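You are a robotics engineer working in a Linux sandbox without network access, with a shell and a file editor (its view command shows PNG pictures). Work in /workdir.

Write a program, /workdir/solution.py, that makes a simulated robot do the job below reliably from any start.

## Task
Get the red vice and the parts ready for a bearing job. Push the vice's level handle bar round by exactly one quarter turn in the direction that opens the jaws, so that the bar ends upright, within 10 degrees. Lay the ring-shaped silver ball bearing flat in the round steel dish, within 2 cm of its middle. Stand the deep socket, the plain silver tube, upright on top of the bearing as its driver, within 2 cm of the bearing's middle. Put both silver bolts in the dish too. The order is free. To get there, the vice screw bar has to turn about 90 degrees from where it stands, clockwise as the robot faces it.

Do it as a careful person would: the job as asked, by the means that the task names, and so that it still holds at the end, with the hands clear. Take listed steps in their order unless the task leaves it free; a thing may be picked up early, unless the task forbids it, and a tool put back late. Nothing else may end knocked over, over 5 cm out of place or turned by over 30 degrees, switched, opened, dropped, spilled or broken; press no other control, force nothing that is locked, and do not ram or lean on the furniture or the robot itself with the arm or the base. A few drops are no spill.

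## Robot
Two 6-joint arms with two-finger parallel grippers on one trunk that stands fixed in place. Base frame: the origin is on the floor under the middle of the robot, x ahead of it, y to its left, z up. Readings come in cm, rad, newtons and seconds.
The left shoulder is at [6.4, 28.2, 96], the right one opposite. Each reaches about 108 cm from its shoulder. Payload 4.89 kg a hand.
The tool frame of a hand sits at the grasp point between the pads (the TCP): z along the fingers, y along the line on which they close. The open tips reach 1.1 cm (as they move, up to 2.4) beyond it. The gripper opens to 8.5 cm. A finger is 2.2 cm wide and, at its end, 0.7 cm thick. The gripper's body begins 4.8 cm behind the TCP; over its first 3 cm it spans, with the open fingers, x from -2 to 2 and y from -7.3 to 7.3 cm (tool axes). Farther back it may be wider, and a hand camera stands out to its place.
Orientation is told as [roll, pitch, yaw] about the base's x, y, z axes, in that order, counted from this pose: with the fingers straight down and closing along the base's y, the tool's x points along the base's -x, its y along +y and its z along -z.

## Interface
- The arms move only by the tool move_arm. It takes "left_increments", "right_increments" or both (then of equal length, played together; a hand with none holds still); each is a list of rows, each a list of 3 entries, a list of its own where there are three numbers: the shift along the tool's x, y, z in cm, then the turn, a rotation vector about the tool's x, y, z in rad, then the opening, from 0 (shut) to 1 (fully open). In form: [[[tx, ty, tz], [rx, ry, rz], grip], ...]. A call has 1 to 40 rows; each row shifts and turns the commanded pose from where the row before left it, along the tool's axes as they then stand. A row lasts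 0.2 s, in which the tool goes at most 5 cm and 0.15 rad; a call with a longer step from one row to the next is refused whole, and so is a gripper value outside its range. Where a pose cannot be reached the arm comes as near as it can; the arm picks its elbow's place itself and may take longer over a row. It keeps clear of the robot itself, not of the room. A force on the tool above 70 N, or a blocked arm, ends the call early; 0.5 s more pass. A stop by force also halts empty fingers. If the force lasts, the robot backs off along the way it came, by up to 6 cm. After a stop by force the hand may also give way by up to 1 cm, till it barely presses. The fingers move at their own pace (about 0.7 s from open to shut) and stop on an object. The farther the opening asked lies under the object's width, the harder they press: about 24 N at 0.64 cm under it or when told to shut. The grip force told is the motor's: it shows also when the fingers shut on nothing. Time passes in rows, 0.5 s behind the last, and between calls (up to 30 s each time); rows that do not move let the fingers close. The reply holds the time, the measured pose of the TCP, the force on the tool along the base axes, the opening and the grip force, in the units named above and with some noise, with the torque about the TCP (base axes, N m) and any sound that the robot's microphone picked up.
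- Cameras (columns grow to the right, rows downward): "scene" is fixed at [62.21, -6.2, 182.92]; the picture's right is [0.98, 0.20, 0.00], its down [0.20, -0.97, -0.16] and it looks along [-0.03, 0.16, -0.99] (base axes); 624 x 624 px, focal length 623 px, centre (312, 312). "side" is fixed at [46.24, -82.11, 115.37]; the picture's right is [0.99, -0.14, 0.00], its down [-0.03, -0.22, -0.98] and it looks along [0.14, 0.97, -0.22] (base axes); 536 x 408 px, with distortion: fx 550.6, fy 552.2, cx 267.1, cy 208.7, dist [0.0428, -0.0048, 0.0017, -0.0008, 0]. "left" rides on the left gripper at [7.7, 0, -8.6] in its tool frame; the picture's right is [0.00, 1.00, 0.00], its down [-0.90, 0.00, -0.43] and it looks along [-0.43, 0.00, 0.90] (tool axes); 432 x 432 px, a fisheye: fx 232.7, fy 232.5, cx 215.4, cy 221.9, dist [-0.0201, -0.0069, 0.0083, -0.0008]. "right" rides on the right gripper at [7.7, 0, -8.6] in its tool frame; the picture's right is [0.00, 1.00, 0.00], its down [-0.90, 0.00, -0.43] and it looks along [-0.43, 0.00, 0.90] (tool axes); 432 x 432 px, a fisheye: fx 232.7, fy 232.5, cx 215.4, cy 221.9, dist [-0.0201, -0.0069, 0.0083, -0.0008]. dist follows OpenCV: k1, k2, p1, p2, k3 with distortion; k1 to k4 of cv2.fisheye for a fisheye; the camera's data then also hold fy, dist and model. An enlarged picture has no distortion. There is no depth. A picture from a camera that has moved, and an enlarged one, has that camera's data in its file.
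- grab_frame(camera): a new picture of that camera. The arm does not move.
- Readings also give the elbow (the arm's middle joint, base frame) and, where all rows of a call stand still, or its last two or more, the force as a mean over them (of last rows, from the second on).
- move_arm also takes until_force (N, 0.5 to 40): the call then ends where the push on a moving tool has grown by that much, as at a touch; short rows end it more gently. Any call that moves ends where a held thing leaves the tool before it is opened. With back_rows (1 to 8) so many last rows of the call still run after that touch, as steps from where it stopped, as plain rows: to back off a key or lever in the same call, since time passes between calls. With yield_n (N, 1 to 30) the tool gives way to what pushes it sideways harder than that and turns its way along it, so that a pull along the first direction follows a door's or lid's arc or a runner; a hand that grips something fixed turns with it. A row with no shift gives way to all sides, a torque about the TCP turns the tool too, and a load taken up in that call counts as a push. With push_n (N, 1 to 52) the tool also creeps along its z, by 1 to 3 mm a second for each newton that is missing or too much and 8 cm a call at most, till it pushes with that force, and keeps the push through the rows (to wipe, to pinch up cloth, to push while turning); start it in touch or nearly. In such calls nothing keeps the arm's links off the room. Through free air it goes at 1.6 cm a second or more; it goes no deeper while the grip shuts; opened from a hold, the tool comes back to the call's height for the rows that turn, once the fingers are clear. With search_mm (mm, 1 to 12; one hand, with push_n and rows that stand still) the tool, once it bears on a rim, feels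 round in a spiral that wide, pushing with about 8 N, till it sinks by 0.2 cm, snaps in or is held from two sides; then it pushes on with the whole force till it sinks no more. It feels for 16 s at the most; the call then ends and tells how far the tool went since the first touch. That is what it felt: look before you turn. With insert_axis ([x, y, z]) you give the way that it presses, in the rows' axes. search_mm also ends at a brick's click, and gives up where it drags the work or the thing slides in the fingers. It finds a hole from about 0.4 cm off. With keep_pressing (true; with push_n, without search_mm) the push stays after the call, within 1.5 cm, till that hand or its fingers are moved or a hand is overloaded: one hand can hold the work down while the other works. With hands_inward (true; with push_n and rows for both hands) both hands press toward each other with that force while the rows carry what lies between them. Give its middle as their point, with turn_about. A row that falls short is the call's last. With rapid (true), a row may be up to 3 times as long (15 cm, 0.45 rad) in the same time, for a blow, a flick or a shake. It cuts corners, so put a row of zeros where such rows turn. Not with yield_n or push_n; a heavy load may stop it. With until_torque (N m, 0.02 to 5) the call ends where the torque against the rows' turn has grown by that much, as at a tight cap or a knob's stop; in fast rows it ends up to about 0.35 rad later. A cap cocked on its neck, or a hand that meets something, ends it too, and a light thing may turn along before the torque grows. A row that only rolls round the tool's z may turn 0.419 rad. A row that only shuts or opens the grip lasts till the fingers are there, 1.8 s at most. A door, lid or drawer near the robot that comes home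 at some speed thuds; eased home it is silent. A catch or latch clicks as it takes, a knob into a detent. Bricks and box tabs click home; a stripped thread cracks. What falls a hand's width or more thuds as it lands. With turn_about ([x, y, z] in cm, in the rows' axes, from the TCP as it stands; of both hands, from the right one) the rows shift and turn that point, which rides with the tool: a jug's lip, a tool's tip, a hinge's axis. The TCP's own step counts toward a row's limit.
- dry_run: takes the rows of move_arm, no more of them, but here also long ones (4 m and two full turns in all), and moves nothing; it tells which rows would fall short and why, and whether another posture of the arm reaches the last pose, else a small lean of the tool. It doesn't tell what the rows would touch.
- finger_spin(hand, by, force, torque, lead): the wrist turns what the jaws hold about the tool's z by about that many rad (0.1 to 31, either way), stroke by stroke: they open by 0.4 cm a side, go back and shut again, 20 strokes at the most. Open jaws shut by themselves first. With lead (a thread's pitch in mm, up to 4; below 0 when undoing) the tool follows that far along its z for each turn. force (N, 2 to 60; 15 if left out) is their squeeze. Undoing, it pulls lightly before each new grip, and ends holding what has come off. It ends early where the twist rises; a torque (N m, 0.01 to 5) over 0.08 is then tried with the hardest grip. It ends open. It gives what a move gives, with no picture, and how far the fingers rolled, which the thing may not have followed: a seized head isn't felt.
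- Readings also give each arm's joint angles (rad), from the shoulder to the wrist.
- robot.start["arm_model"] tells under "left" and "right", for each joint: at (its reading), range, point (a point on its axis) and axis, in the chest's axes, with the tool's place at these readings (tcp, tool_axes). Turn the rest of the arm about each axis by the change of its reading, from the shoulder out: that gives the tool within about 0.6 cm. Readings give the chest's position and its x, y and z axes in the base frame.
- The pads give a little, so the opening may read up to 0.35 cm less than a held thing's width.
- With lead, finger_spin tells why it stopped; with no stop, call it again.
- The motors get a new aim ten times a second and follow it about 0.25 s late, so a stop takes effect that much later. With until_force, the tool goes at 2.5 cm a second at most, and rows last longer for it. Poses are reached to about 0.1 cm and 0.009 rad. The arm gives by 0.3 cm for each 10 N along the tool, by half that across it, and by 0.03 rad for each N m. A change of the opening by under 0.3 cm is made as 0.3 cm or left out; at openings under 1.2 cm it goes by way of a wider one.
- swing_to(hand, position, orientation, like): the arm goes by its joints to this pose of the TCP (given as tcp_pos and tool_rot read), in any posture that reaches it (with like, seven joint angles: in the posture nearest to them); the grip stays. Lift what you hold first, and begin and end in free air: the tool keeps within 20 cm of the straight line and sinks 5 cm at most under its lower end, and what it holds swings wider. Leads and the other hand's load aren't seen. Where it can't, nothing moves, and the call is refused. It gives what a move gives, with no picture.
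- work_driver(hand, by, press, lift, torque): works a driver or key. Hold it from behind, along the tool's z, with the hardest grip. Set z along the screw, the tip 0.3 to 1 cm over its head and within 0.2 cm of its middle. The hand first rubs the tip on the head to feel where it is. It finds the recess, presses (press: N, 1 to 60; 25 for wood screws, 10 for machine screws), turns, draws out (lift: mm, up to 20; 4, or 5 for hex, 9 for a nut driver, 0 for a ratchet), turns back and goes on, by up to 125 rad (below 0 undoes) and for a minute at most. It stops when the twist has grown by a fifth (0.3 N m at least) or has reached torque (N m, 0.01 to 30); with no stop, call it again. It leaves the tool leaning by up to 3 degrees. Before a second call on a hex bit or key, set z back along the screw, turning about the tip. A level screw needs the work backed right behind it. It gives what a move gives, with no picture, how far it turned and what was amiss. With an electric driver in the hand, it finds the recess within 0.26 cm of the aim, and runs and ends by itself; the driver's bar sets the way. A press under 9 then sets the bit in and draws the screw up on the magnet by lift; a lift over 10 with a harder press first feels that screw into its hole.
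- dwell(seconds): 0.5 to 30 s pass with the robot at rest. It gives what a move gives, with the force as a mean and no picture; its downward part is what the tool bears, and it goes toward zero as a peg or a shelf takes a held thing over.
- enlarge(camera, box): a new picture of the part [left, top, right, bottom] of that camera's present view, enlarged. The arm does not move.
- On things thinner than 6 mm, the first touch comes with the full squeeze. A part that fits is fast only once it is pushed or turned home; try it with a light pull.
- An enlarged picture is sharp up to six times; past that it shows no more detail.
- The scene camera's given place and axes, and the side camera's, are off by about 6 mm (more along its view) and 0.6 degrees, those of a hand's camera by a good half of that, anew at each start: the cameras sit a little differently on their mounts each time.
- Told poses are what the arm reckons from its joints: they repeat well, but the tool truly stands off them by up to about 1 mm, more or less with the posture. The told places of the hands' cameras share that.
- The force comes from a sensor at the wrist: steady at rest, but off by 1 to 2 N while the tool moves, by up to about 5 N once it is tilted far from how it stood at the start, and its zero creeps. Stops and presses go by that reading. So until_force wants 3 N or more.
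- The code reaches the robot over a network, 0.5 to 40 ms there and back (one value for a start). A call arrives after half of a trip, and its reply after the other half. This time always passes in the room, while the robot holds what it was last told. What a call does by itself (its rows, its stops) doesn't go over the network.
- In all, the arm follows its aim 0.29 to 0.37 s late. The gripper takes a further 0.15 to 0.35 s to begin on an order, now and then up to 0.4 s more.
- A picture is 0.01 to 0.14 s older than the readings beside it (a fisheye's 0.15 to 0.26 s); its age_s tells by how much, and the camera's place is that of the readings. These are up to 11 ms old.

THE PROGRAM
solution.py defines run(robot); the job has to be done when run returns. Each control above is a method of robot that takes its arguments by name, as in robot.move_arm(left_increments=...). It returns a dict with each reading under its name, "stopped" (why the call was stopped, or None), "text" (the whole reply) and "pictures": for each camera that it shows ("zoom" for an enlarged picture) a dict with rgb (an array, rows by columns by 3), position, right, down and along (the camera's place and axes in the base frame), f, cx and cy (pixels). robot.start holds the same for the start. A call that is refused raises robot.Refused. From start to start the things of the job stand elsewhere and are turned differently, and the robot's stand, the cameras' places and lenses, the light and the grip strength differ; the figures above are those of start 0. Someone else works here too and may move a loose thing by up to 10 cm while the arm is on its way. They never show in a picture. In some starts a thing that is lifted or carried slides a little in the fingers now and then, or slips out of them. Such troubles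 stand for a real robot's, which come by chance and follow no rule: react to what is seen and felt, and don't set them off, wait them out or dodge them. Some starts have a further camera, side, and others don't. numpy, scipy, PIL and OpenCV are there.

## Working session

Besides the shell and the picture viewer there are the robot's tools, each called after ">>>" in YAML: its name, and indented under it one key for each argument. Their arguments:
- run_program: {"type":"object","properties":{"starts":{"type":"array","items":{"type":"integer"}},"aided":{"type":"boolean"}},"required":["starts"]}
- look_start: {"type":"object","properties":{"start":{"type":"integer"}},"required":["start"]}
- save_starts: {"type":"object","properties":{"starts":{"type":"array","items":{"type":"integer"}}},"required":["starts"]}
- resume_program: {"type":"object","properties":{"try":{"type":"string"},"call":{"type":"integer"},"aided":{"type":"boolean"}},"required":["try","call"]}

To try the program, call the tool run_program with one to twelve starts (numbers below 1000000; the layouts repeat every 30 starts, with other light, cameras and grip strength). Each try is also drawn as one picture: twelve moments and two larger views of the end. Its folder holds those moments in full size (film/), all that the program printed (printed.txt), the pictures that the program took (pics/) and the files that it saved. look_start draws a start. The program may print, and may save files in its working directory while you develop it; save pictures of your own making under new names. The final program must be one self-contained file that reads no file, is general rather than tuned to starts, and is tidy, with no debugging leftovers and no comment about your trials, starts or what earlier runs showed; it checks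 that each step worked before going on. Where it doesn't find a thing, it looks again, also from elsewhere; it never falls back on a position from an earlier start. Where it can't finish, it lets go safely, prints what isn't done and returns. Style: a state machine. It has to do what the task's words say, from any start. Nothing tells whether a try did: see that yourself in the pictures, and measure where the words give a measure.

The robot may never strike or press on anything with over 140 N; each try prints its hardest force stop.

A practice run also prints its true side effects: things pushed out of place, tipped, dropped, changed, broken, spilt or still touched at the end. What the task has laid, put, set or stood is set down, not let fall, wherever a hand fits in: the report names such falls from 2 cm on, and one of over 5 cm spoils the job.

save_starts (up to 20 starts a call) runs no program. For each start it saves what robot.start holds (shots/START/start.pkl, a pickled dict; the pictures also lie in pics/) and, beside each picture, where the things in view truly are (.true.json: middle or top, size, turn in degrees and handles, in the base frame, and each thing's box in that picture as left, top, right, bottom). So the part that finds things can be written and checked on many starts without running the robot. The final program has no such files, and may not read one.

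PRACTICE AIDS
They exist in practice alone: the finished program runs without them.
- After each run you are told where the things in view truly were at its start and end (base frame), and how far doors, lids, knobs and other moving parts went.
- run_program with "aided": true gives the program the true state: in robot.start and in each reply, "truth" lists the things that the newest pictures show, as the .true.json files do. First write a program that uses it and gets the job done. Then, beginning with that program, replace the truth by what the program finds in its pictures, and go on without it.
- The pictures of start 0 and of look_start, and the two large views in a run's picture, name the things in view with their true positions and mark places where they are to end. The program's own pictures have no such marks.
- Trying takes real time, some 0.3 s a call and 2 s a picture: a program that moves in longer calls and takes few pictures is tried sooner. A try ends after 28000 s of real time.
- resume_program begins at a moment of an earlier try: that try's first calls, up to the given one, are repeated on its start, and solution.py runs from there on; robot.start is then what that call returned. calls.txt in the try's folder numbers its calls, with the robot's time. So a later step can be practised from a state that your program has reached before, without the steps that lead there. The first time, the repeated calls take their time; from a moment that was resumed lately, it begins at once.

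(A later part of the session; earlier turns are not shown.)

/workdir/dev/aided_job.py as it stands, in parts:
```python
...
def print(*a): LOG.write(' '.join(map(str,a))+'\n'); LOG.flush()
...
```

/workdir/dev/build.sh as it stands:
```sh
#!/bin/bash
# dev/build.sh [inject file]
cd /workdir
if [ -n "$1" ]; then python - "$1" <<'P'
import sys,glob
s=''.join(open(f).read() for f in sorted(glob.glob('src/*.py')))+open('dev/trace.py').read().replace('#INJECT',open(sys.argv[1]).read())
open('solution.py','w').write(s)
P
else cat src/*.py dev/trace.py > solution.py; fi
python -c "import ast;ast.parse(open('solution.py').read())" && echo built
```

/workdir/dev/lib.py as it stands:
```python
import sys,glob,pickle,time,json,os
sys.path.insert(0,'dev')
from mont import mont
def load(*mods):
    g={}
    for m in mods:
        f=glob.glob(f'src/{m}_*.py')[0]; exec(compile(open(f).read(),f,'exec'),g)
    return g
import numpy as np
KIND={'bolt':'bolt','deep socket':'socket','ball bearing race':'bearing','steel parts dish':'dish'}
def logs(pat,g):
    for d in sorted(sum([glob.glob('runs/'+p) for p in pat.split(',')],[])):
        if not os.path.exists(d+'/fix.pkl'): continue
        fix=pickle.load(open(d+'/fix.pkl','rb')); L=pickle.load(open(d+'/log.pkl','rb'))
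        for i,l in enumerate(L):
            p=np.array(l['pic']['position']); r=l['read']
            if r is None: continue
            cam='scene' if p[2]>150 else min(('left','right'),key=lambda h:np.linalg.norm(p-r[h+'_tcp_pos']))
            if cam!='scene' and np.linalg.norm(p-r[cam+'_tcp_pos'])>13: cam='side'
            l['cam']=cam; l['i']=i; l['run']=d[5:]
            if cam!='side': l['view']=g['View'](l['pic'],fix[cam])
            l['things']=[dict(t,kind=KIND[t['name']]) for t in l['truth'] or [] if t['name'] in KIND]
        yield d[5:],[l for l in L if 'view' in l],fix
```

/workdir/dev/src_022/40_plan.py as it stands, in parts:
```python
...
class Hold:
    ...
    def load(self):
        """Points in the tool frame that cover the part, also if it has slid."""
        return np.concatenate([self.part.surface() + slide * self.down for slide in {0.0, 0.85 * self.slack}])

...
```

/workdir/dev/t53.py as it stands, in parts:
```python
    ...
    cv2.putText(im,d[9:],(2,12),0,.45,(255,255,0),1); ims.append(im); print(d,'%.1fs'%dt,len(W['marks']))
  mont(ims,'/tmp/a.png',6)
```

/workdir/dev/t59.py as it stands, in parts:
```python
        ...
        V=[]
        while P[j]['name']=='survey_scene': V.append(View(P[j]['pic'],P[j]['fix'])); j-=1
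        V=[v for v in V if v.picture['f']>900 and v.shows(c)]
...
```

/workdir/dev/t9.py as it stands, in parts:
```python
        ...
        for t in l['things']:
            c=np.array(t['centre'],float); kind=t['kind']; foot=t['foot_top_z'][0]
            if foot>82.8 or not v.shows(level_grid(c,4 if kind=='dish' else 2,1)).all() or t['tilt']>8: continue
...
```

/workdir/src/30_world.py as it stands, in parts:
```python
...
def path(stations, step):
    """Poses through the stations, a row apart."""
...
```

```bash
cd /workdir; grep -v "^      pic" runs/029_start113/log.txt | grep -E "^(aim|check_rim|approach|    stop|survey)" | sed -E 's/^([a-z_>]+ \[[0-9]+).*\| truth/\1/' | tail -n 22 | cut -c1-250; python - <<'E'
import sys; sys.path.insert(0,'dev')
from env import *
P=pickle.load(open('runs/029_start113/pics.pkl','rb')); ims=[]
idx=[i for i,p in enumerate(P) if p['name'].startswith('aim') or (p['name']=='survey_scene' and P[i-1]['name']!='survey_scene')][-7:]+[118]
for i in idx:
    p=P[i]; im=cv2.resize(p['pic']['rgb'],(380,380)); cv2.putText(im,str(i)+p['name'],(5,20),0,.7,(255,255,0),2); ims.append(im)
    print(i,[(t['centre'],t['tilt'],t['foot_top_z']) for t in p['truth'] if t['name']=='bolt'])
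cv2.imwrite('/tmp/a.png',np.vstack([np.hstack(ims[:4]),np.hstack(ims[4:])])[...,::-1])
E
```

```text
approach>grasp [219 g race[68.7, -6.9, 80.6] y-175 t0 s dish[80.3, -17.6, 82.1] y-93 t0 socket[51.8, 0.6, 83.0] y-162 t0 bolt[33.9, -21.5, 80.9] y51 t0 bolt[81.3, -21.2, 82.3] y-170 t0
survey>choose [236 cpu 61] dish[80.38, -17.7] bolt[81.28, -21.1, 82.22] h9 s0.49 bearing[68.69, -6.95, 80.57] h0 s0.86 socket[51.81, 0.55, 82.97] h0 s0.73 bolt[42.01, -23.46, 80.82] h-140 s0.53
approach>grasp [255 g race[68.7, -6.9, 80.6] y-175 t0 s dish[80.3, -17.6, 82.1] y-93 t0 socket[51.8, 0.6, 83.0] y-162 t0 bolt[42.0, -23.5, 80.9] y37 t0 bolt[81.3, -21.2, 82.3] y-170 t0
    stop left stopped in row 8 (left hand): the held thing left the tool; the comman err [-20.29, -4.59, -2.08] w 0.0 F [-0.6, 0.7, -0.3]
survey>choose [278 cpu 73] dish[80.38, -17.7] bolt[81.28, -21.1, 82.22] h9 s0.49 bearing[68.69, -6.95, 80.57] h0 s0.86 socket[51.81, 0.55, 82.97] h0 s0.73 bolt[46.71, -20.96, 80.82] h-123 s0.55
approach>grasp [298 g race[68.7, -6.9, 80.6] y-175 t0 s dish[80.3, -17.6, 82.1] y-93 t0 socket[51.8, 0.6, 83.0] y-162 t0 bolt[46.6, -21.0, 80.5] y56 t172 bolt[81.3, -21.2, 82.3] y-170 t0
check_rim>carry [312 g race[68.7, -6.9, 80.6] y-175 t0 s dish[80.3, -17.6, 82.1] y-93 t0 socket[51.8, 0.6, 83.0] y-162 t0 bolt[73.9, -16.0, 86.0] y169 t171 bolt[81.3, -21.2, 82.3] y-170 t0
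check_rim>carry [314 g race[68.7, -6.9, 80.6] y-175 t0 s dish[80.3, -17.6, 82.1] y-93 t0 socket[51.8, 0.6, 83.0] y-162 t0 bolt[75.6, -15.6, 85.9] y176 t171 bolt[81.3, -21.2, 82.3] y-170 t0
aim>set_down [316 g race[68.7, -6.9, 80.6] y-175 t0 s dish[80.3, -17.6, 82.1] y-93 t0 socket[51.8, 0.6, 83.0] y-162 t0 bolt[80.5, -14.5, 85.3] y-163 t172 bolt[81.3, -21.2, 82.3] y-170 t0
    stop left stopped in row 16 (left hand): TOUCH; the commanded pose now lies on t err [-0.02, 0.01, 1.0] w 0.96 F [0.4, -0.9, 1.0]
survey>choose [333 cpu 82] dish[80.38, -17.7] bolt[81.28, -21.1, 82.22] h9 s0.49 bolt[80.43, -14.3, 82.22] h13 s0.47 bearing[68.69, -6.95, 80.57] h0 s0.86 socket[51.81, 0.55, 82.97] h0 s0.73
approach>grasp [343 g race[68.7, -6.9, 80.6] y-175 t0 s dish[80.3, -17.6, 82.1] y-93 t0 socket[51.8, 0.6, 83.0] y-162 t0 bolt[80.5, -14.4, 81.9] y-164 t172 bolt[81.3, -21.2, 82.3] y-170 t0
    stop left stopped in row 5 (left hand): the held thing left the tool; the comman err [-10.89, 9.33, 4.23] w 0.0 F [0.3, 0.2, -0.2]
survey>choose [364 cpu 85] dish[80.38, -17.7] bolt[81.28, -21.1, 82.22] h9 s0.49 bolt[80.43, -14.3, 82.22] h13 s0.47 socket[51.81, 0.55, 82.97] h0 s0.73 bearing[70.15, -6.74, 80.57] h0 s0.87
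approach>grasp [374 g race[70.1, -6.7, 80.6] y-170 t0 s dish[80.3, -17.6, 82.1] y-93 t0 socket[51.8, 0.6, 83.0] y-162 t0 bolt[80.5, -14.4, 81.9] y-164 t172 bolt[81.3, -21.2, 82.3] y-170 t0
aim>set_down [390 g race[80.3, -17.4, 85.2] y28 t4 s dish[80.3, -17.6, 82.1] y-93 t0 socket[51.8, 0.6, 83.0] y-162 t0 bolt[80.5, -14.4, 81.9] y-164 t172 bolt[81.3, -21.2, 82.3] y-170 t0
    stop left stopped in row 10 (left hand): TOUCH; the commanded pose now lies on t err [-0.0, 0.02, 1.55] w 3.88 F [0.0, 0.2, 0.3]
survey>choose [406 cpu 88] dish[80.38, -17.65] bearing[80.43, -17.6, 81.97] h0 s0.85 bolt[81.28, -21.1, 82.22] h9 s0.51 bolt[80.43, -14.3, 82.22] h13 s0.49 socket[51.81, 0.55, 82.97] h0 s0.73
approach>grasp [414 g race[80.4, -17.6, 82.0] y28 t0 s dish[80.3, -17.6, 82.1] y-93 t0 socket[51.8, 0.6, 83.0] y-162 t0 bolt[80.5, -14.4, 81.9] y-164 t172 bolt[81.3, -21.2, 82.3] y-170 t0
aim>set_down [429 g race[80.4, -17.6, 82.0] y28 t0 s dish[80.3, -17.6, 82.1] y-93 t0 socket[80.2, -17.6, 90.2] y-159 t0 bolt[80.5, -14.4, 81.9] y-164 t172 bolt[81.3, -21.2, 82.3] y-170 t0
    stop left stopped in row 8 (left hand): TOUCH; the commanded pose now lies on th err [-0.14, 0.17, 0.95] w 2.32 F [0.4, -0.5, 0.5]
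survey>choose [492 cpu 122] dish[80.38, -17.7] bolt[80.43, -14.3, 82.22] h13 s0.50 bolt[81.28, -21.15, 82.22] h9 s0.46 bearing[81.23, -17.65, 82.53] h-126 s0.38 socket[80.54, -17.45, 85.57] h0 s0.80
79 [([80.5, -14.5, 85.3], 172, [84.1, 86.6]), ([81.3, -21.2, 82.3], 0, [81.4, 83.1])]
80 [([80.5, -14.4, 81.9], 172, [80.7, 83.2]), ([81.3, -21.2, 82.3], 0, [81.4, 83.1])]
85 [([80.5, -14.4, 81.9], 172, [80.7, 83.2]), ([81.3, -21.2, 82.3], 0, [81.4, 83.1])]
90 [([80.5, -14.4, 81.9], 172, [80.7, 83.2]), ([81.3, -21.2, 82.3], 0, [81.4, 83.1])]
91 [([80.5, -14.4, 81.9], 172, [80.7, 83.2]), ([81.3, -21.2, 82.3], 0, [81.4, 83.1])]
95 [([80.5, -14.4, 81.9], 172, [80.7, 83.2]), ([81.3, -21.2, 82.3], 0, [81.4, 83.1])]
96 [([80.5, -14.4, 81.9], 172, [80.7, 83.2]), ([81.3, -21.2, 82.3], 0, [81.4, 83.1])]
118 [([80.5, -14.4, 81.9], 172, [80.7, 83.2]), ([81.3, -21.2, 82.3], 0, [81.4, 83.1])]
```

View /tmp/a.png

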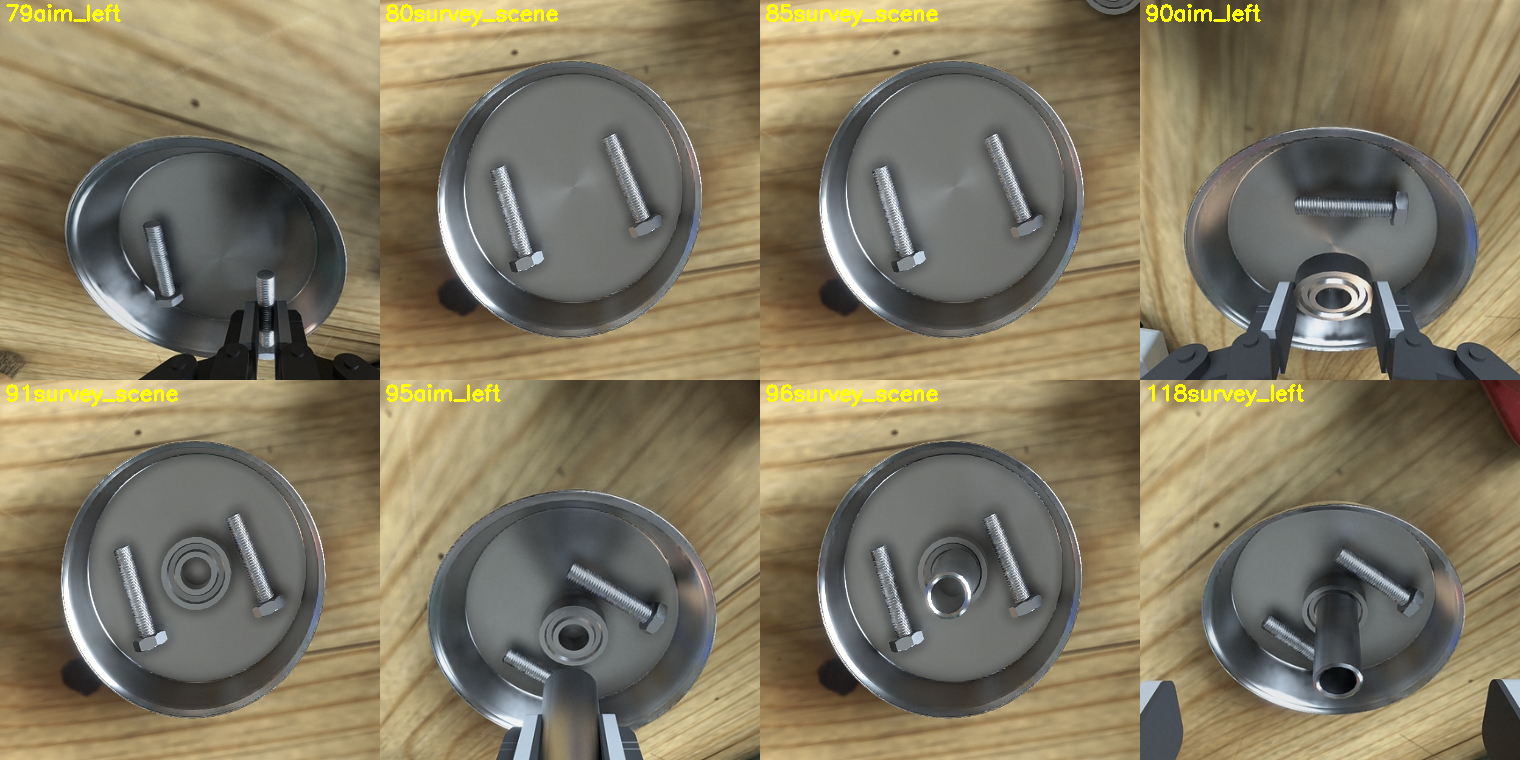

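```bash
cd /workdir; dev/build.sh
```

```text
built
```

>>> run_program:
  starts: [150,151,152,153,154,155,156,157,158,159,160,161]
  aided: true

```text
start 150: the program ran to its end; ended at 1980 s after 1062 calls; force stops 0; side effects: spark socket tipped; picture: runs/030_start150/film.png
truly, at the start (base frame, cm): vice screw bar middle [55.0, 12.0, 84.6], turned to 0.0 degrees (shut 0.0, open 200.0); ball bearing race middle [68.1, -7.2, 80.6], turned 40.0 degrees; steel parts dish middle [83.2, 12.7, 82.1], turned 3.0 degrees; deep socket middle [67.8, -16.7, 83.0], turned -99.0 degrees; bolt middle [83.9, -11.2, 80.9], turned 125.0 degrees; bolt middle [90.3, -2.1, 80.9], turned 108.0 degrees; bench grinder plug middle [64.9, 29.5, 88.5], turned 90.0 degrees; vice jaw middle [62.5, 12.0, 87.0], slid to 0.0 (shut 0.0, open 8.0); bench grinder cord middle [71.3, 33.9, 81.2]; bench grinder wheels middle [83.0, 50.0, 92.5], turned to 0.0 degrees (shut 0.0, open 180.0)
truly, at the end (base frame, cm): vice screw bar middle [54.8, 12.0, 84.6], turned to 89.9 degrees (shut 0.0, open 200.0); ball bearing race middle [83.3, 12.7, 82.0], turned 115.0 degrees; steel parts dish middle [83.2, 12.7, 82.1], turned 3.0 degrees; deep socket middle [78.2, 1.1, 81.2], turned -35.0 degrees; bolt middle [80.3, 11.1, 82.3], turned 119.0 degrees; bolt middle [86.5, 14.6, 82.3], turned 122.0 degrees; bench grinder plug middle [64.9, 29.5, 88.5], turned 90.0 degrees
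truly, parts that move: vice screw bar turns from 0 (shut) to 200 (open) degrees: 0 at the start, 0 to 89.9 on the way, 89.9 at the end; vice jaw slides from 0 (shut) to 80 (open) mm: 0 at the start, 0 to 1.5 on the way, 1.5 at the end; bench grinder wheels turns from 0 (shut) to 180 (open) degrees: 0 at the start, 0 to 0 on the way, 0 at the end; shop scale tare button slides from 0 (shut) to 2 (open) mm: -0 at the start, -0 to -0 on the way, -0 at the end
Not done: the socket upright on the bearing.

start 151: the program ran to its end; ended at 348 s after 161 calls; force stops 0; side effects: none; picture: runs/030_start151/film.png
truly, at the start (base frame, cm): vice screw bar middle [55.0, 7.0, 84.6], turned to 0.0 degrees (shut 0.0, open 200.0); ball bearing race middle [93.2, -8.5, 80.6], turned -93.0 degrees; steel parts dish middle [94.7, 16.1, 82.1], turned -59.0 degrees; deep socket middle [73.4, -15.6, 83.0], turned 83.0 degrees; bolt middle [87.2, -15.3, 80.9], turned -3.0 degrees; bolt middle [68.0, -30.1, 80.9], turned -40.0 degrees; bench grinder plug middle [64.8, 24.5, 88.5], turned 90.0 degrees; vice jaw middle [62.5, 7.0, 87.0], slid to 0.0 (shut 0.0, open 8.0); bench grinder cord middle [71.3, 28.9, 81.2]; bench grinder wheels middle [83.0, 45.0, 92.5], turned to 0.0 degrees (shut 0.0, open 180.0)
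truly, at the end (base frame, cm): vice screw bar middle [54.8, 7.0, 84.6], turned to 91.5 degrees (shut 0.0, open 200.0); ball bearing race middle [94.8, 15.8, 82.0], turned -48.0 degrees; steel parts dish middle [94.7, 16.1, 82.1], turned -59.0 degrees; deep socket middle [94.7, 15.8, 85.6], turned 83.0 degrees; bolt middle [98.9, 15.7, 82.3], turned 78.0 degrees; bolt middle [91.6, 13.2, 82.3], turned -62.0 degrees; bench grinder plug middle [64.8, 24.5, 88.5], turned 90.0 degrees
truly, parts that move: vice screw bar turns from 0 (shut) to 200 (open) degrees: 0 at the start, 0 to 91.5 on the way, 91.5 at the end; vice jaw slides from 0 (shut) to 80 (open) mm: 0 at the start, 0 to 1.5 on the way, 1.5 at the end; bench grinder wheels turns from 0 (shut) to 180 (open) degrees: 0 at the start, 0 to 0 on the way, 0 at the end; shop scale tare button slides from 0 (shut) to 2 (open) mm: -0 at the start, -0 to -0 on the way, -0 at the end
The job is done.

start 152: the program ran to its end; ended at 533 s after 241 calls; force stops 0; side effects: none; picture: runs/030_start152/film.png
truly, at the start (base frame, cm): vice screw bar middle [55.0, 12.0, 84.6], turned to 0.0 degrees (shut 0.0, open 200.0); ball bearing race middle [83.1, 4.5, 80.6], turned 122.0 degrees; steel parts dish middle [90.8, 24.6, 82.1], turned -41.0 degrees; deep socket middle [63.1, -8.2, 83.0], turned -48.0 degrees; bolt middle [85.7, -20.1, 80.9], turned -172.0 degrees; bolt middle [91.4, -26.0, 80.9], turned 47.0 degrees; bench grinder plug middle [64.9, 29.5, 88.5], turned 90.0 degrees; bench grinder cord middle [71.3, 33.9, 81.2]; vice jaw middle [62.5, 12.0, 87.0], slid to 0.0 (shut 0.0, open 8.0); bench grinder wheels middle [83.0, 50.0, 92.5], turned to 0.0 degrees (shut 0.0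, open 180.0)
truly, at the end (base frame, cm): vice screw bar middle [54.8, 12.0, 84.6], turned to 90.3 degrees (shut 0.0, open 200.0); ball bearing race middle [90.9, 24.4, 82.0], turned 109.0 degrees; steel parts dish middle [90.8, 24.6, 82.1], turned -41.0 degrees; deep socket middle [90.8, 24.4, 85.6], turned -68.0 degrees; bolt middle [93.7, 21.8, 82.3], turned -139.0 degrees; bolt middle [89.1, 27.4, 82.1], turned 28.0 degrees; bench grinder plug middle [64.9, 29.5, 88.5], turned 90.0 degrees
truly, parts that move: vice screw bar turns from 0 (shut) to 200 (open) degrees: 0 at the start, 0 to 90.3 on the way, 90.3 at the end; vice jaw slides from 0 (shut) to 80 (open) mm: 0 at the start, 0 to 1.5 on the way, 1.5 at the end; bench grinder wheels turns from 0 (shut) to 180 (open) degrees: 0 at the start, 0 to 0 on the way, 0 at the end; shop scale tare button slides from 0 (shut) to 2 (open) mm: -0 at the start, -0 to -0 on the way, -0 at the end
The job is done.

start 153: the program ran to its end; ended at 364 s after 172 calls; force stops 0; side effects: none; picture: runs/030_start153/film.png
truly, at the start (base frame, cm): vice screw bar middle [55.0, 7.0, 84.6], turned to 0.0 degrees (shut 0.0, open 200.0); ball bearing race middle [73.1, -31.2, 80.6], turned -21.0 degrees; steel parts dish middle [89.5, 21.0, 82.1], turned 107.0 degrees; deep socket middle [82.7, -26.6, 83.0], turned -86.0 degrees; bolt middle [82.9, -9.5, 80.9], turned 36.0 degrees; bolt middle [72.6, -11.3, 80.9], turned 65.0 degrees; bench grinder plug middle [64.8, 24.5, 88.5], turned 90.0 degrees; vice jaw middle [62.5, 7.0, 87.0], slid to 0.0 (shut 0.0, open 8.0); bench grinder cord middle [71.3, 28.9, 81.2]
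truly, at the end (base frame, cm): vice screw bar middle [54.8, 7.0, 84.6], turned to 91.7 degrees (shut 0.0, open 200.0); ball bearing race middle [89.2, 21.0, 82.0], turned 70.0 degrees; steel parts dish middle [89.5, 21.0, 82.1], turned 107.0 degrees; deep socket middle [89.0, 20.8, 85.6], turned 18.0 degrees; bolt middle [87.5, 17.7, 82.3], turned -32.0 degrees; bolt middle [91.5, 24.2, 81.9], turned 151.0 degrees; bench grinder plug middle [64.8, 24.5, 88.5], turned 90.0 degrees
truly, parts that move: vice screw bar turns from 0 (shut) to 200 (open) degrees: 0 at the start, 0 to 91.7 on the way, 91.7 at the end; vice jaw slides from 0 (shut) to 80 (open) mm: 0 at the start, 0 to 1.5 on the way, 1.5 at the end; bench grinder wheels turns from 0 (shut) to 180 (open) degrees: 0 at the start, 0 to 0 on the way, 0 at the end; shop scale tare button slides from 0 (shut) to 2 (open) mm: -0 at the start, -0 to -0 on the way, -0 at the end
The job is done.

start 154: the program ran to its end; ended at 536 s after 255 calls; force stops 0; side effects: none; picture: runs/030_start154/film.png
truly, at the start (base frame, cm): vice screw bar middle [55.0, 7.0, 84.6], turned to 0.0 degrees (shut 0.0, open 200.0); ball bearing race middle [85.5, -28.9, 80.6], turned -19.0 degrees; steel parts dish middle [86.1, 5.1, 82.1], turned 101.0 degrees; deep socket middle [84.4, -15.2, 83.0], turned 89.0 degrees; bolt middle [94.7, -16.5, 80.9], turned -39.0 degrees; bolt middle [67.4, -5.0, 80.9], turned -45.0 degrees; bench grinder plug middle [64.8, 24.5, 88.5], turned 90.0 degrees; vice jaw middle [62.5, 7.0, 87.0], slid to 0.0 (shut 0.0, open 8.0); bench grinder cord middle [71.3, 28.9, 81.2]; bench grinder wheels middle [83.0, 45.0, 92.5], turned to 0.0 degrees (shut 0.0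, open 180.0)
truly, at the end (base frame, cm): vice screw bar middle [54.8, 7.0, 84.6], turned to 90.2 degrees (shut 0.0, open 200.0); ball bearing race middle [85.9, 5.1, 82.0], turned 15.0 degrees; steel parts dish middle [86.1, 5.1, 82.1], turned 101.0 degrees; deep socket middle [86.0, 5.1, 85.6], turned 93.0 degrees; bolt middle [88.5, 8.0, 82.0], turned -37.0 degrees; bolt middle [83.4, 2.6, 82.3], turned -45.0 degrees; bench grinder plug middle [64.8, 24.5, 88.5], turned 90.0 degrees
truly, parts that move: vice screw bar turns from 0 (shut) to 200 (open) degrees: 0 at the start, 0 to 90.2 on the way, 90.2 at the end; vice jaw slides from 0 (shut) to 80 (open) mm: 0 at the start, 0 to 1.5 on the way, 1.5 at the end; bench grinder wheels turns from 0 (shut) to 180 (open) degrees: 0 at the start, 0 to 0 on the way, 0 at the end; shop scale tare button slides from 0 (shut) to 2 (open) mm: -0 at the start, -0 to -0 on the way, -0 at the end
The job is done.

start 155: the program ran to its end; ended at 375 s after 183 calls; force stops 0; side effects: none; picture: runs/030_start155/film.png
truly, at the start (base frame, cm): vice screw bar middle [55.0, 12.0, 84.6], turned to 0.0 degrees (shut 0.0, open 200.0); ball bearing race middle [89.6, -21.2, 80.6], turned 147.0 degrees; steel parts dish middle [74.2, -4.6, 82.1], turned 99.0 degrees; deep socket middle [71.9, -16.7, 83.0], turned 71.0 degrees; bolt middle [78.3, -21.9, 80.9], turned 33.0 degrees; bolt middle [88.5, -8.5, 80.9], turned 115.0 degrees; vice jaw middle [62.5, 12.0, 87.0], slid to 0.0 (shut 0.0, open 8.0); bench grinder plug middle [64.9, 29.5, 88.5], turned 90.0 degrees; bench grinder cord middle [71.3, 33.9, 81.2]; bench grinder wheels middle [83.0, 50.0, 92.5], turned to 0.0 degrees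 (shut 0.0, open 180.0)
truly, at the end (base frame, cm): vice screw bar middle [54.8, 12.0, 84.6], turned to 90.4 degrees (shut 0.0, open 200.0); ball bearing race middle [74.2, -4.4, 82.0], turned -169.0 degrees; steel parts dish middle [74.2, -4.6, 82.1], turned 99.0 degrees; deep socket middle [74.0, -4.4, 85.6], turned 83.0 degrees; bolt middle [73.3, -8.1, 82.3], turned -15.0 degrees; bolt middle [76.3, -1.3, 82.3], turned 150.0 degrees; bench grinder plug middle [64.9, 29.5, 88.5], turned 90.0 degrees
truly, parts that move: vice screw bar turns from 0 (shut) to 200 (open) degrees: 0 at the start, 0 to 90.4 on the way, 90.4 at the end; vice jaw slides from 0 (shut) to 80 (open) mm: 0 at the start, 0 to 1.5 on the way, 1.5 at the end; bench grinder wheels turns from 0 (shut) to 180 (open) degrees: 0 at the start, 0 to 0 on the way, 0 at the end; shop scale tare button slides from 0 (shut) to 2 (open) mm: -0 at the start, -0 to -0 on the way, -0 at the end
The job is done.

start 156: the program ran to its end; ended at 698 s after 311 calls; force stops 0; side effects: none; picture: runs/030_start156/film.png
truly, at the start (base frame, cm): vice screw bar middle [55.0, 12.0, 84.6], turned to 0.0 degrees (shut 0.0, open 200.0); ball bearing race middle [68.9, 1.2, 80.6], turned -27.0 degrees; steel parts dish middle [86.3, 31.4, 82.1], turned 173.0 degrees; deep socket middle [70.7, -26.6, 83.0], turned -149.0 degrees; bolt middle [89.0, -27.0, 80.9], turned -128.0 degrees; bolt middle [83.7, -19.7, 80.9], turned -45.0 degrees; bench grinder plug middle [64.9, 29.5, 88.5], turned 90.0 degrees; vice jaw middle [62.5, 12.0, 87.0], slid to 0.0 (shut 0.0, open 8.0); bench grinder cord middle [71.3, 33.9, 81.2]; bench grinder wheels middle [83.0, 50.0, 92.5],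 turned to 0.0 degrees (shut 0.0, open 180.0)
truly, at the end (base frame, cm): vice screw bar middle [54.8, 12.0, 84.6], turned to 90.2 degrees (shut 0.0, open 200.0); ball bearing race middle [86.5, 31.7, 82.0], turned 107.0 degrees; steel parts dish middle [86.3, 31.4, 82.1], turned 173.0 degrees; deep socket middle [86.7, 31.8, 85.6], turned -53.0 degrees; bolt middle [89.1, 34.1, 82.3], turned 134.0 degrees; bolt middle [83.0, 29.5, 82.1], turned -62.0 degrees; bench grinder plug middle [64.9, 29.5, 88.5], turned 90.0 degrees
truly, parts that move: vice screw bar turns from 0 (shut) to 200 (open) degrees: 0 at the start, 0 to 90.2 on the way, 90.2 at the end; vice jaw slides from 0 (shut) to 80 (open) mm: 0 at the start, 0 to 1.5 on the way, 1.5 at the end; bench grinder wheels turns from 0 (shut) to 180 (open) degrees: 0 at the start, 0 to 0 on the way, 0 at the end; shop scale tare button slides from 0 (shut) to 2 (open) mm: -0 at the start, -0 to -0 on the way, -0 at the end
The job is done.

start 157: the program ran to its end; ended at 366 s after 176 calls; force stops 0; side effects: none; picture: runs/030_start157/film.png
truly, at the start (base frame, cm): vice screw bar middle [55.0, 12.0, 84.6], turned to 0.0 degrees (shut 0.0, open 200.0); ball bearing race middle [64.2, -22.5, 80.6], turned -81.0 degrees; steel parts dish middle [83.7, 5.0, 82.1], turned -75.0 degrees; deep socket middle [71.7, -15.8, 83.0], turned -73.0 degrees; bolt middle [71.0, -7.2, 80.9], turned 115.0 degrees; bolt middle [82.0, -17.9, 80.9], turned -81.0 degrees; vice jaw middle [62.5, 12.0, 87.0], slid to 0.0 (shut 0.0, open 8.0); bench grinder plug middle [64.9, 29.5, 88.5], turned 90.0 degrees; bench grinder cord middle [71.3, 33.9, 81.2]
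truly, at the end (base frame, cm): vice screw bar middle [54.8, 12.0, 84.6], turned to 91.3 degrees (shut 0.0, open 200.0); ball bearing race middle [83.7, 5.1, 82.0], turned -51.0 degrees; steel parts dish middle [83.7, 5.0, 82.1], turned -75.0 degrees; deep socket middle [83.7, 5.0, 85.6], turned -68.0 degrees; bolt middle [80.2, 5.8, 82.3], turned 75.0 degrees; bolt middle [87.2, 4.2, 82.3], turned -105.0 degrees; bench grinder plug middle [64.9, 29.5, 88.5], turned 90.0 degrees
truly, parts that move: vice screw bar turns from 0 (shut) to 200 (open) degrees: 0 at the start, 0 to 91.3 on the way, 91.3 at the end; vice jaw slides from 0 (shut) to 80 (open) mm: 0 at the start, 0 to 1.5 on the way, 1.5 at the end; bench grinder wheels turns from 0 (shut) to 180 (open) degrees: 0 at the start, 0 to 0 on the way, 0 at the end; shop scale tare button slides from 0 (shut) to 2 (open) mm: -0 at the start, -0 to -0 on the way, -0 at the end
The job is done.

start 158: the program ran to its end; ended at 459 s after 229 calls; force stops 0; side effects: none; picture: runs/030_start158/film.png
truly, at the start (base frame, cm): vice screw bar middle [55.0, 12.0, 84.6], turned to 0.0 degrees (shut 0.0, open 200.0); ball bearing race middle [77.0, -16.0, 80.6], turned -124.0 degrees; steel parts dish middle [86.1, 13.6, 82.1], turned -26.0 degrees; deep socket middle [71.3, 0.5, 83.0], turned -156.0 degrees; bolt middle [67.8, -6.6, 80.9], turned -46.0 degrees; bolt middle [75.8, -25.2, 80.9], turned -64.0 degrees; bench grinder plug middle [64.9, 29.5, 88.5], turned 90.0 degrees; vice jaw middle [62.5, 12.0, 87.0], slid to 0.0 (shut 0.0, open 8.0); bench grinder cord middle [71.3, 33.9, 81.2]; bench grinder wheels middle [83.0, 50.0, 92.5], turned to 0.0 degrees (shut 0.0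, open 180.0)
truly, at the end (base frame, cm): vice screw bar middle [54.8, 12.0, 84.6], turned to 89.7 degrees (shut 0.0, open 200.0); ball bearing race middle [86.0, 13.5, 82.0], turned -78.0 degrees; steel parts dish middle [86.1, 13.6, 82.1], turned -26.0 degrees; deep socket middle [86.0, 13.5, 85.6], turned -143.0 degrees; bolt middle [89.8, 12.9, 82.3], turned -92.0 degrees; bolt middle [82.6, 14.1, 82.3], turned 77.0 degrees; bench grinder plug middle [64.9, 29.5, 88.5], turned 90.0 degrees
truly, parts that move: vice screw bar turns from 0 (shut) to 200 (open) degrees: 0 at the start, 0 to 89.7 on the way, 89.7 at the end; vice jaw slides from 0 (shut) to 80 (open) mm: 0 at the start, 0 to 1.5 on the way, 1.5 at the end; bench grinder wheels turns from 0 (shut) to 180 (open) degrees: 0 at the start, 0 to 0 on the way, 0 at the end; shop scale tare button slides from 0 (shut) to 2 (open) mm: -0 at the start, -0 to -0 on the way, -0 at the end
The job is done.

start 159: the program ran to its end; ended at 388 s after 188 calls; force stops 0; side effects: none; picture: runs/030_start159/film.png
truly, at the start (base frame, cm): vice screw bar middle [55.0, 7.0, 84.6], turned to 0.0 degrees (shut 0.0, open 200.0); ball bearing race middle [89.4, -28.6, 80.6], turned -44.0 degrees; steel parts dish middle [84.7, 6.4, 82.1], turned -59.0 degrees; deep socket middle [84.1, -11.9, 83.0], turned 97.0 degrees; bolt middle [92.2, -10.2, 80.9], turned -157.0 degrees; bolt middle [78.4, -11.8, 80.9], turned 179.0 degrees; bench grinder plug middle [64.8, 24.5, 88.5], turned 90.0 degrees; vice jaw middle [62.5, 7.0, 87.0], slid to 0.0 (shut 0.0, open 8.0); bench grinder cord middle [71.3, 28.9, 81.2]; bench grinder wheels middle [83.0, 45.0, 92.5], turned to 0.0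 degrees (shut 0.0, open 180.0)
truly, at the end (base frame, cm): vice screw bar middle [54.8, 7.0, 84.6], turned to 91.5 degrees (shut 0.0, open 200.0); ball bearing race middle [84.6, 6.3, 82.0], turned 55.0 degrees; steel parts dish middle [84.7, 6.4, 82.1], turned -59.0 degrees; deep socket middle [84.7, 6.5, 85.6], turned 85.0 degrees; bolt middle [85.7, 3.2, 82.3], turned -167.0 degrees; bolt middle [83.8, 10.1, 82.3], turned -165.0 degrees; bench grinder plug middle [64.8, 24.5, 88.5], turned 90.0 degrees
truly, parts that move: vice screw bar turns from 0 (shut) to 200 (open) degrees: 0 at the start, 0 to 91.5 on the way, 91.5 at the end; vice jaw slides from 0 (shut) to 80 (open) mm: 0 at the start, 0 to 1.5 on the way, 1.5 at the end; bench grinder wheels turns from 0 (shut) to 180 (open) degrees: 0 at the start, 0 to 0 on the way, 0 at the end; shop scale tare button slides from 0 (shut) to 2 (open) mm: -0 at the start, -0 to -0 on the way, -0 at the end
The job is done.

start 160: the program ran to its end; ended at 410 s after 186 calls; force stops 0; side effects: none; picture: runs/030_start160/film.png
truly, at the start (base frame, cm): vice screw bar middle [55.0, 12.0, 84.6], turned to 0.0 degrees (shut 0.0, open 200.0); ball bearing race middle [90.8, -3.8, 80.6], turned -23.0 degrees; steel parts dish middle [86.9, 15.6, 82.1], turned 161.0 degrees; deep socket middle [76.9, -3.1, 83.0], turned -118.0 degrees; bolt middle [87.3, -19.6, 80.9], turned -9.0 degrees; bolt middle [70.5, -13.0, 80.9], turned 68.0 degrees; bench grinder plug middle [64.9, 29.5, 88.5], turned 90.0 degrees; vice jaw middle [62.5, 12.0, 87.0], slid to 0.0 (shut 0.0, open 8.0); bench grinder cord middle [71.3, 33.9, 81.2]; bench grinder wheels middle [83.0, 50.0, 92.5],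 turned to 0.0 degrees (shut 0.0, open 180.0)
truly, at the end (base frame, cm): vice screw bar middle [54.8, 12.0, 84.6], turned to 89.3 degrees (shut 0.0, open 200.0); ball bearing race middle [86.9, 15.4, 82.0], turned 7.0 degrees; steel parts dish middle [86.9, 15.6, 82.1], turned 161.0 degrees; deep socket middle [86.8, 15.4, 85.6], turned -118.0 degrees; bolt middle [83.7, 16.9, 82.3], turned 80.0 degrees; bolt middle [90.6, 16.6, 82.3], turned 104.0 degrees; bench grinder plug middle [64.9, 29.5, 88.5], turned 90.0 degrees
truly, parts that move: vice screw bar turns from 0 (shut) to 200 (open) degrees: 0 at the start, 0 to 89.3 on the way, 89.3 at the end; vice jaw slides from 0 (shut) to 80 (open) mm: 0 at the start, 0 to 1.5 on the way, 1.5 at the end; bench grinder wheels turns from 0 (shut) to 180 (open) degrees: 0 at the start, 0 to 0 on the way, 0 at the end; shop scale tare button slides from 0 (shut) to 2 (open) mm: -0 at the start, -0 to -0 on the way, -0 at the end
The job is done.

start 161: the program ran to its end; ended at 349 s after 164 calls; force stops 0; side effects: none; picture: runs/030_start161/film.png
truly, at the start (base frame, cm): vice screw bar middle [55.0, 12.0, 84.6], turned to 0.0 degrees (shut 0.0, open 200.0); ball bearing race middle [92.5, -6.8, 80.6], turned 53.0 degrees; steel parts dish middle [85.2, 15.8, 82.1], turned -127.0 degrees; deep socket middle [89.9, -22.7, 83.0], turned -130.0 degrees; bolt middle [90.3, 0.9, 80.9], turned 47.0 degrees; bolt middle [62.1, -22.8, 80.7], turned -6.0 degrees; bench grinder plug middle [64.9, 29.5, 88.5], turned 90.0 degrees; vice jaw middle [62.5, 12.0, 87.0], slid to 0.0 (shut 0.0, open 8.0); bench grinder cord middle [71.3, 33.9, 81.2]; bench grinder wheels middle [83.0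, 50.0, 92.5], turned to 0.0 degrees (shut 0.0, open 180.0)
truly, at the end (base frame, cm): vice screw bar middle [54.8, 12.0, 84.6], turned to 90.2 degrees (shut 0.0, open 200.0); ball bearing race middle [85.2, 15.8, 82.0], turned 67.0 degrees; steel parts dish middle [85.2, 15.8, 82.1], turned -127.0 degrees; deep socket middle [85.0, 16.0, 85.6], turned -116.0 degrees; bolt middle [88.9, 15.8, 82.3], turned 82.0 degrees; bolt middle [82.1, 17.6, 82.3], turned 60.0 degrees; bench grinder plug middle [64.9, 29.5, 88.5], turned 90.0 degrees
truly, parts that move: vice screw bar turns from 0 (shut) to 200 (open) degrees: 0 at the start, 0 to 90.2 on the way, 90.2 at the end; vice jaw slides from 0 (shut) to 80 (open) mm: 0 at the start, 0 to 1.5 on the way, 1.5 at the end; bench grinder wheels turns from 0 (shut) to 180 (open) degrees: 0 at the start, 0 to 0 on the way, 0 at the end; shop scale tare button slides from 0 (shut) to 2 (open) mm: -0 at the start, -0 to -0 on the way, -0 at the end
The job is done.
```

```bash
cd /workdir; python dev/brief.py '030_*' | sed -E 's/cali\([0-9.]+\) T[0-9.]+ //; s/turn_bar>turn_bar/bar/g; s/choose>finish finish>None//' | grep -v "The job is done"
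```

```text
030_start150 feel(79.98) bar | l bolt DISH 1.4 T0.9 | l bolt DISH 1.9 T0.97 | l bearing DISH 0.7 T0.95 | l socket DISH 0.1 <slip> | r socket~ bench 0.4 approach>choose choose>survey | l socket~ bench 1.6 grasp>survey | l socket~ bench 2.0 grasp>survey | l socket~ bench 2.0 grasp>survey | l socket DISH 3.7 approach>survey | l socket~ bench 2.2 grasp>survey | l socket~ bench 2.5 grasp>survey | r socket~ bench 2.5 grasp>survey | r socket~ bench 2.9 grasp>survey | l socket DISH 3.7 approach>choose | l socket DISH 4.8 approach>survey | l socket~ bench 2.7 grasp>survey | l socket~ bench 2.3 approach>survey | l socket~ bench 2.0 grasp>survey choose>survey | l socket~ bench 2.5 approach>survey | l socket~ bench 2.4 grasp>survey | l socket DISH 9.5 approach>survey | l socket~ bench 2.5 grasp>survey | l socket DISH 3.0 approach>choose | l socket DISH 8.2 grasp>survey | l socket~ bench 2.7 grasp>survey | l socket DISH 0.2 approach>survey | l socket DISH 0.3 grasp>survey | l socket DISH 2.4 approach>choose | l socket DISH 13.0 approach>survey | l socket DISH 10.7 approach>choose [1979 cpu 1100]
    Not done: the socket upright on the bearing.
030_start151 feel(79.93) bar | l bolt DISH 4.2 T0.77 | l bolt DISH 4.2 T0.84 | l bearing DISH 2.2 T0.99 | l socket DISH 0.3 T0.98 [347 cpu 73]
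030_start152 feel(79.94) bar | l bolt DISH 4.7 <slip> | r bolt bench 0.9 T1.99 | l bolt DISH 2.0 T0.89 | l bolt DISH 1.3 <slip> | l bolt DISH 3.8 T0.9 | l bearing DISH 0.5 <slip> | l bearing DISH 0.5 T1.2 | l socket DISH 0.0 <slip> | l socket DISH 0.0 T0.98 [532 cpu 121]
030_start153 feel(79.97) bar | l bolt DISH 1.5 T0.89 | l bolt DISH 1.4 <slip> | l bolt DISH 1.2 T0.87 | l bearing DISH 2.2 T1.31 | l socket DISH 3.3 T0.89 [363 cpu 73]
030_start154 feel(79.94) bar | r bolt DISH 1.9 grasp>survey | r bolt DISH 1.9 <slip> | l bolt DISH 1.2 T0.85 | r bolt DISH 2.2 T0.88 | r bearing DISH 0.7 T0.97 | r socket DISH 0.3 <slip> | r socket DISH 0.3 <slip> | l socket DISH 0.3 T0.86 [535 cpu 152]
030_start155 feel(79.97) bar | r bolt DISH 1.3 T0.81 | r bolt DISH 1.5 T0.83 | r bearing DISH 0.6 T0.89 | r socket DISH 0.1 <slip> | r socket DISH 0.1 T0.89 [374 cpu 94]
030_start156 feel(79.90) bar | r bolt bench 0.9 T2.01 | l bolt DISH 2.6 <slip> | l bolt DISH 1.3 <slip> | l bolt DISH 1.3 T0.88 | l bolt DISH 1.5 <slip> | l bolt DISH 1.5 T0.91 | l bearing DISH 1.5 T1.67 | l socket DISH 1.0 <slip> | r socket~ bench 0.6 <slip> | r socket~ bench 0.5 T2.25 | l socket DISH 0.1 T0.9 [698 cpu 206]
030_start157 feel(80.03) bar | r bolt DISH 1.3 T0.85 | l bolt DISH 1.3 T0.89 | l bearing DISH 0.6 T0.88 | l socket DISH 0.1 T0.92 [342 cpu 95]
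030_start158 feel(80.03) bar | l bolt DISH 1.4 grasp>survey | r bolt DISH 3.9 T0.8 | l bolt DISH 2.2 T0.96 | l bearing DISH 0.5 T1.0 | l socket DISH 0.1 T0.87 [458 cpu 160]
030_start159 feel(79.97) bar | r bolt DISH 1.3 T0.79 | r bolt DISH 1.4 T0.76 | r bearing DISH 2.3 <slip> | r bearing DISH 2.3 T1.12 | l socket DISH 0.7 <slip> | l socket DISH 0.4 T0.95 [387 cpu 68]
030_start160 feel(79.95) bar | l bolt DISH 1.3 T0.79 | l bolt DISH 4.8 <slip> | l bolt DISH 4.8 T0.92 | l bearing DISH 1.2 T0.93 | l socket DISH 0.1 T0.87 [386 cpu 122]
030_start161 feel(79.98) bar | r bolt DISH 2.1 T0.73 | l bolt DISH 1.4 T1.1 | l bearing DISH 1.5 T0.91 | r socket DISH 1.1 T0.89 [348 cpu 74]
```

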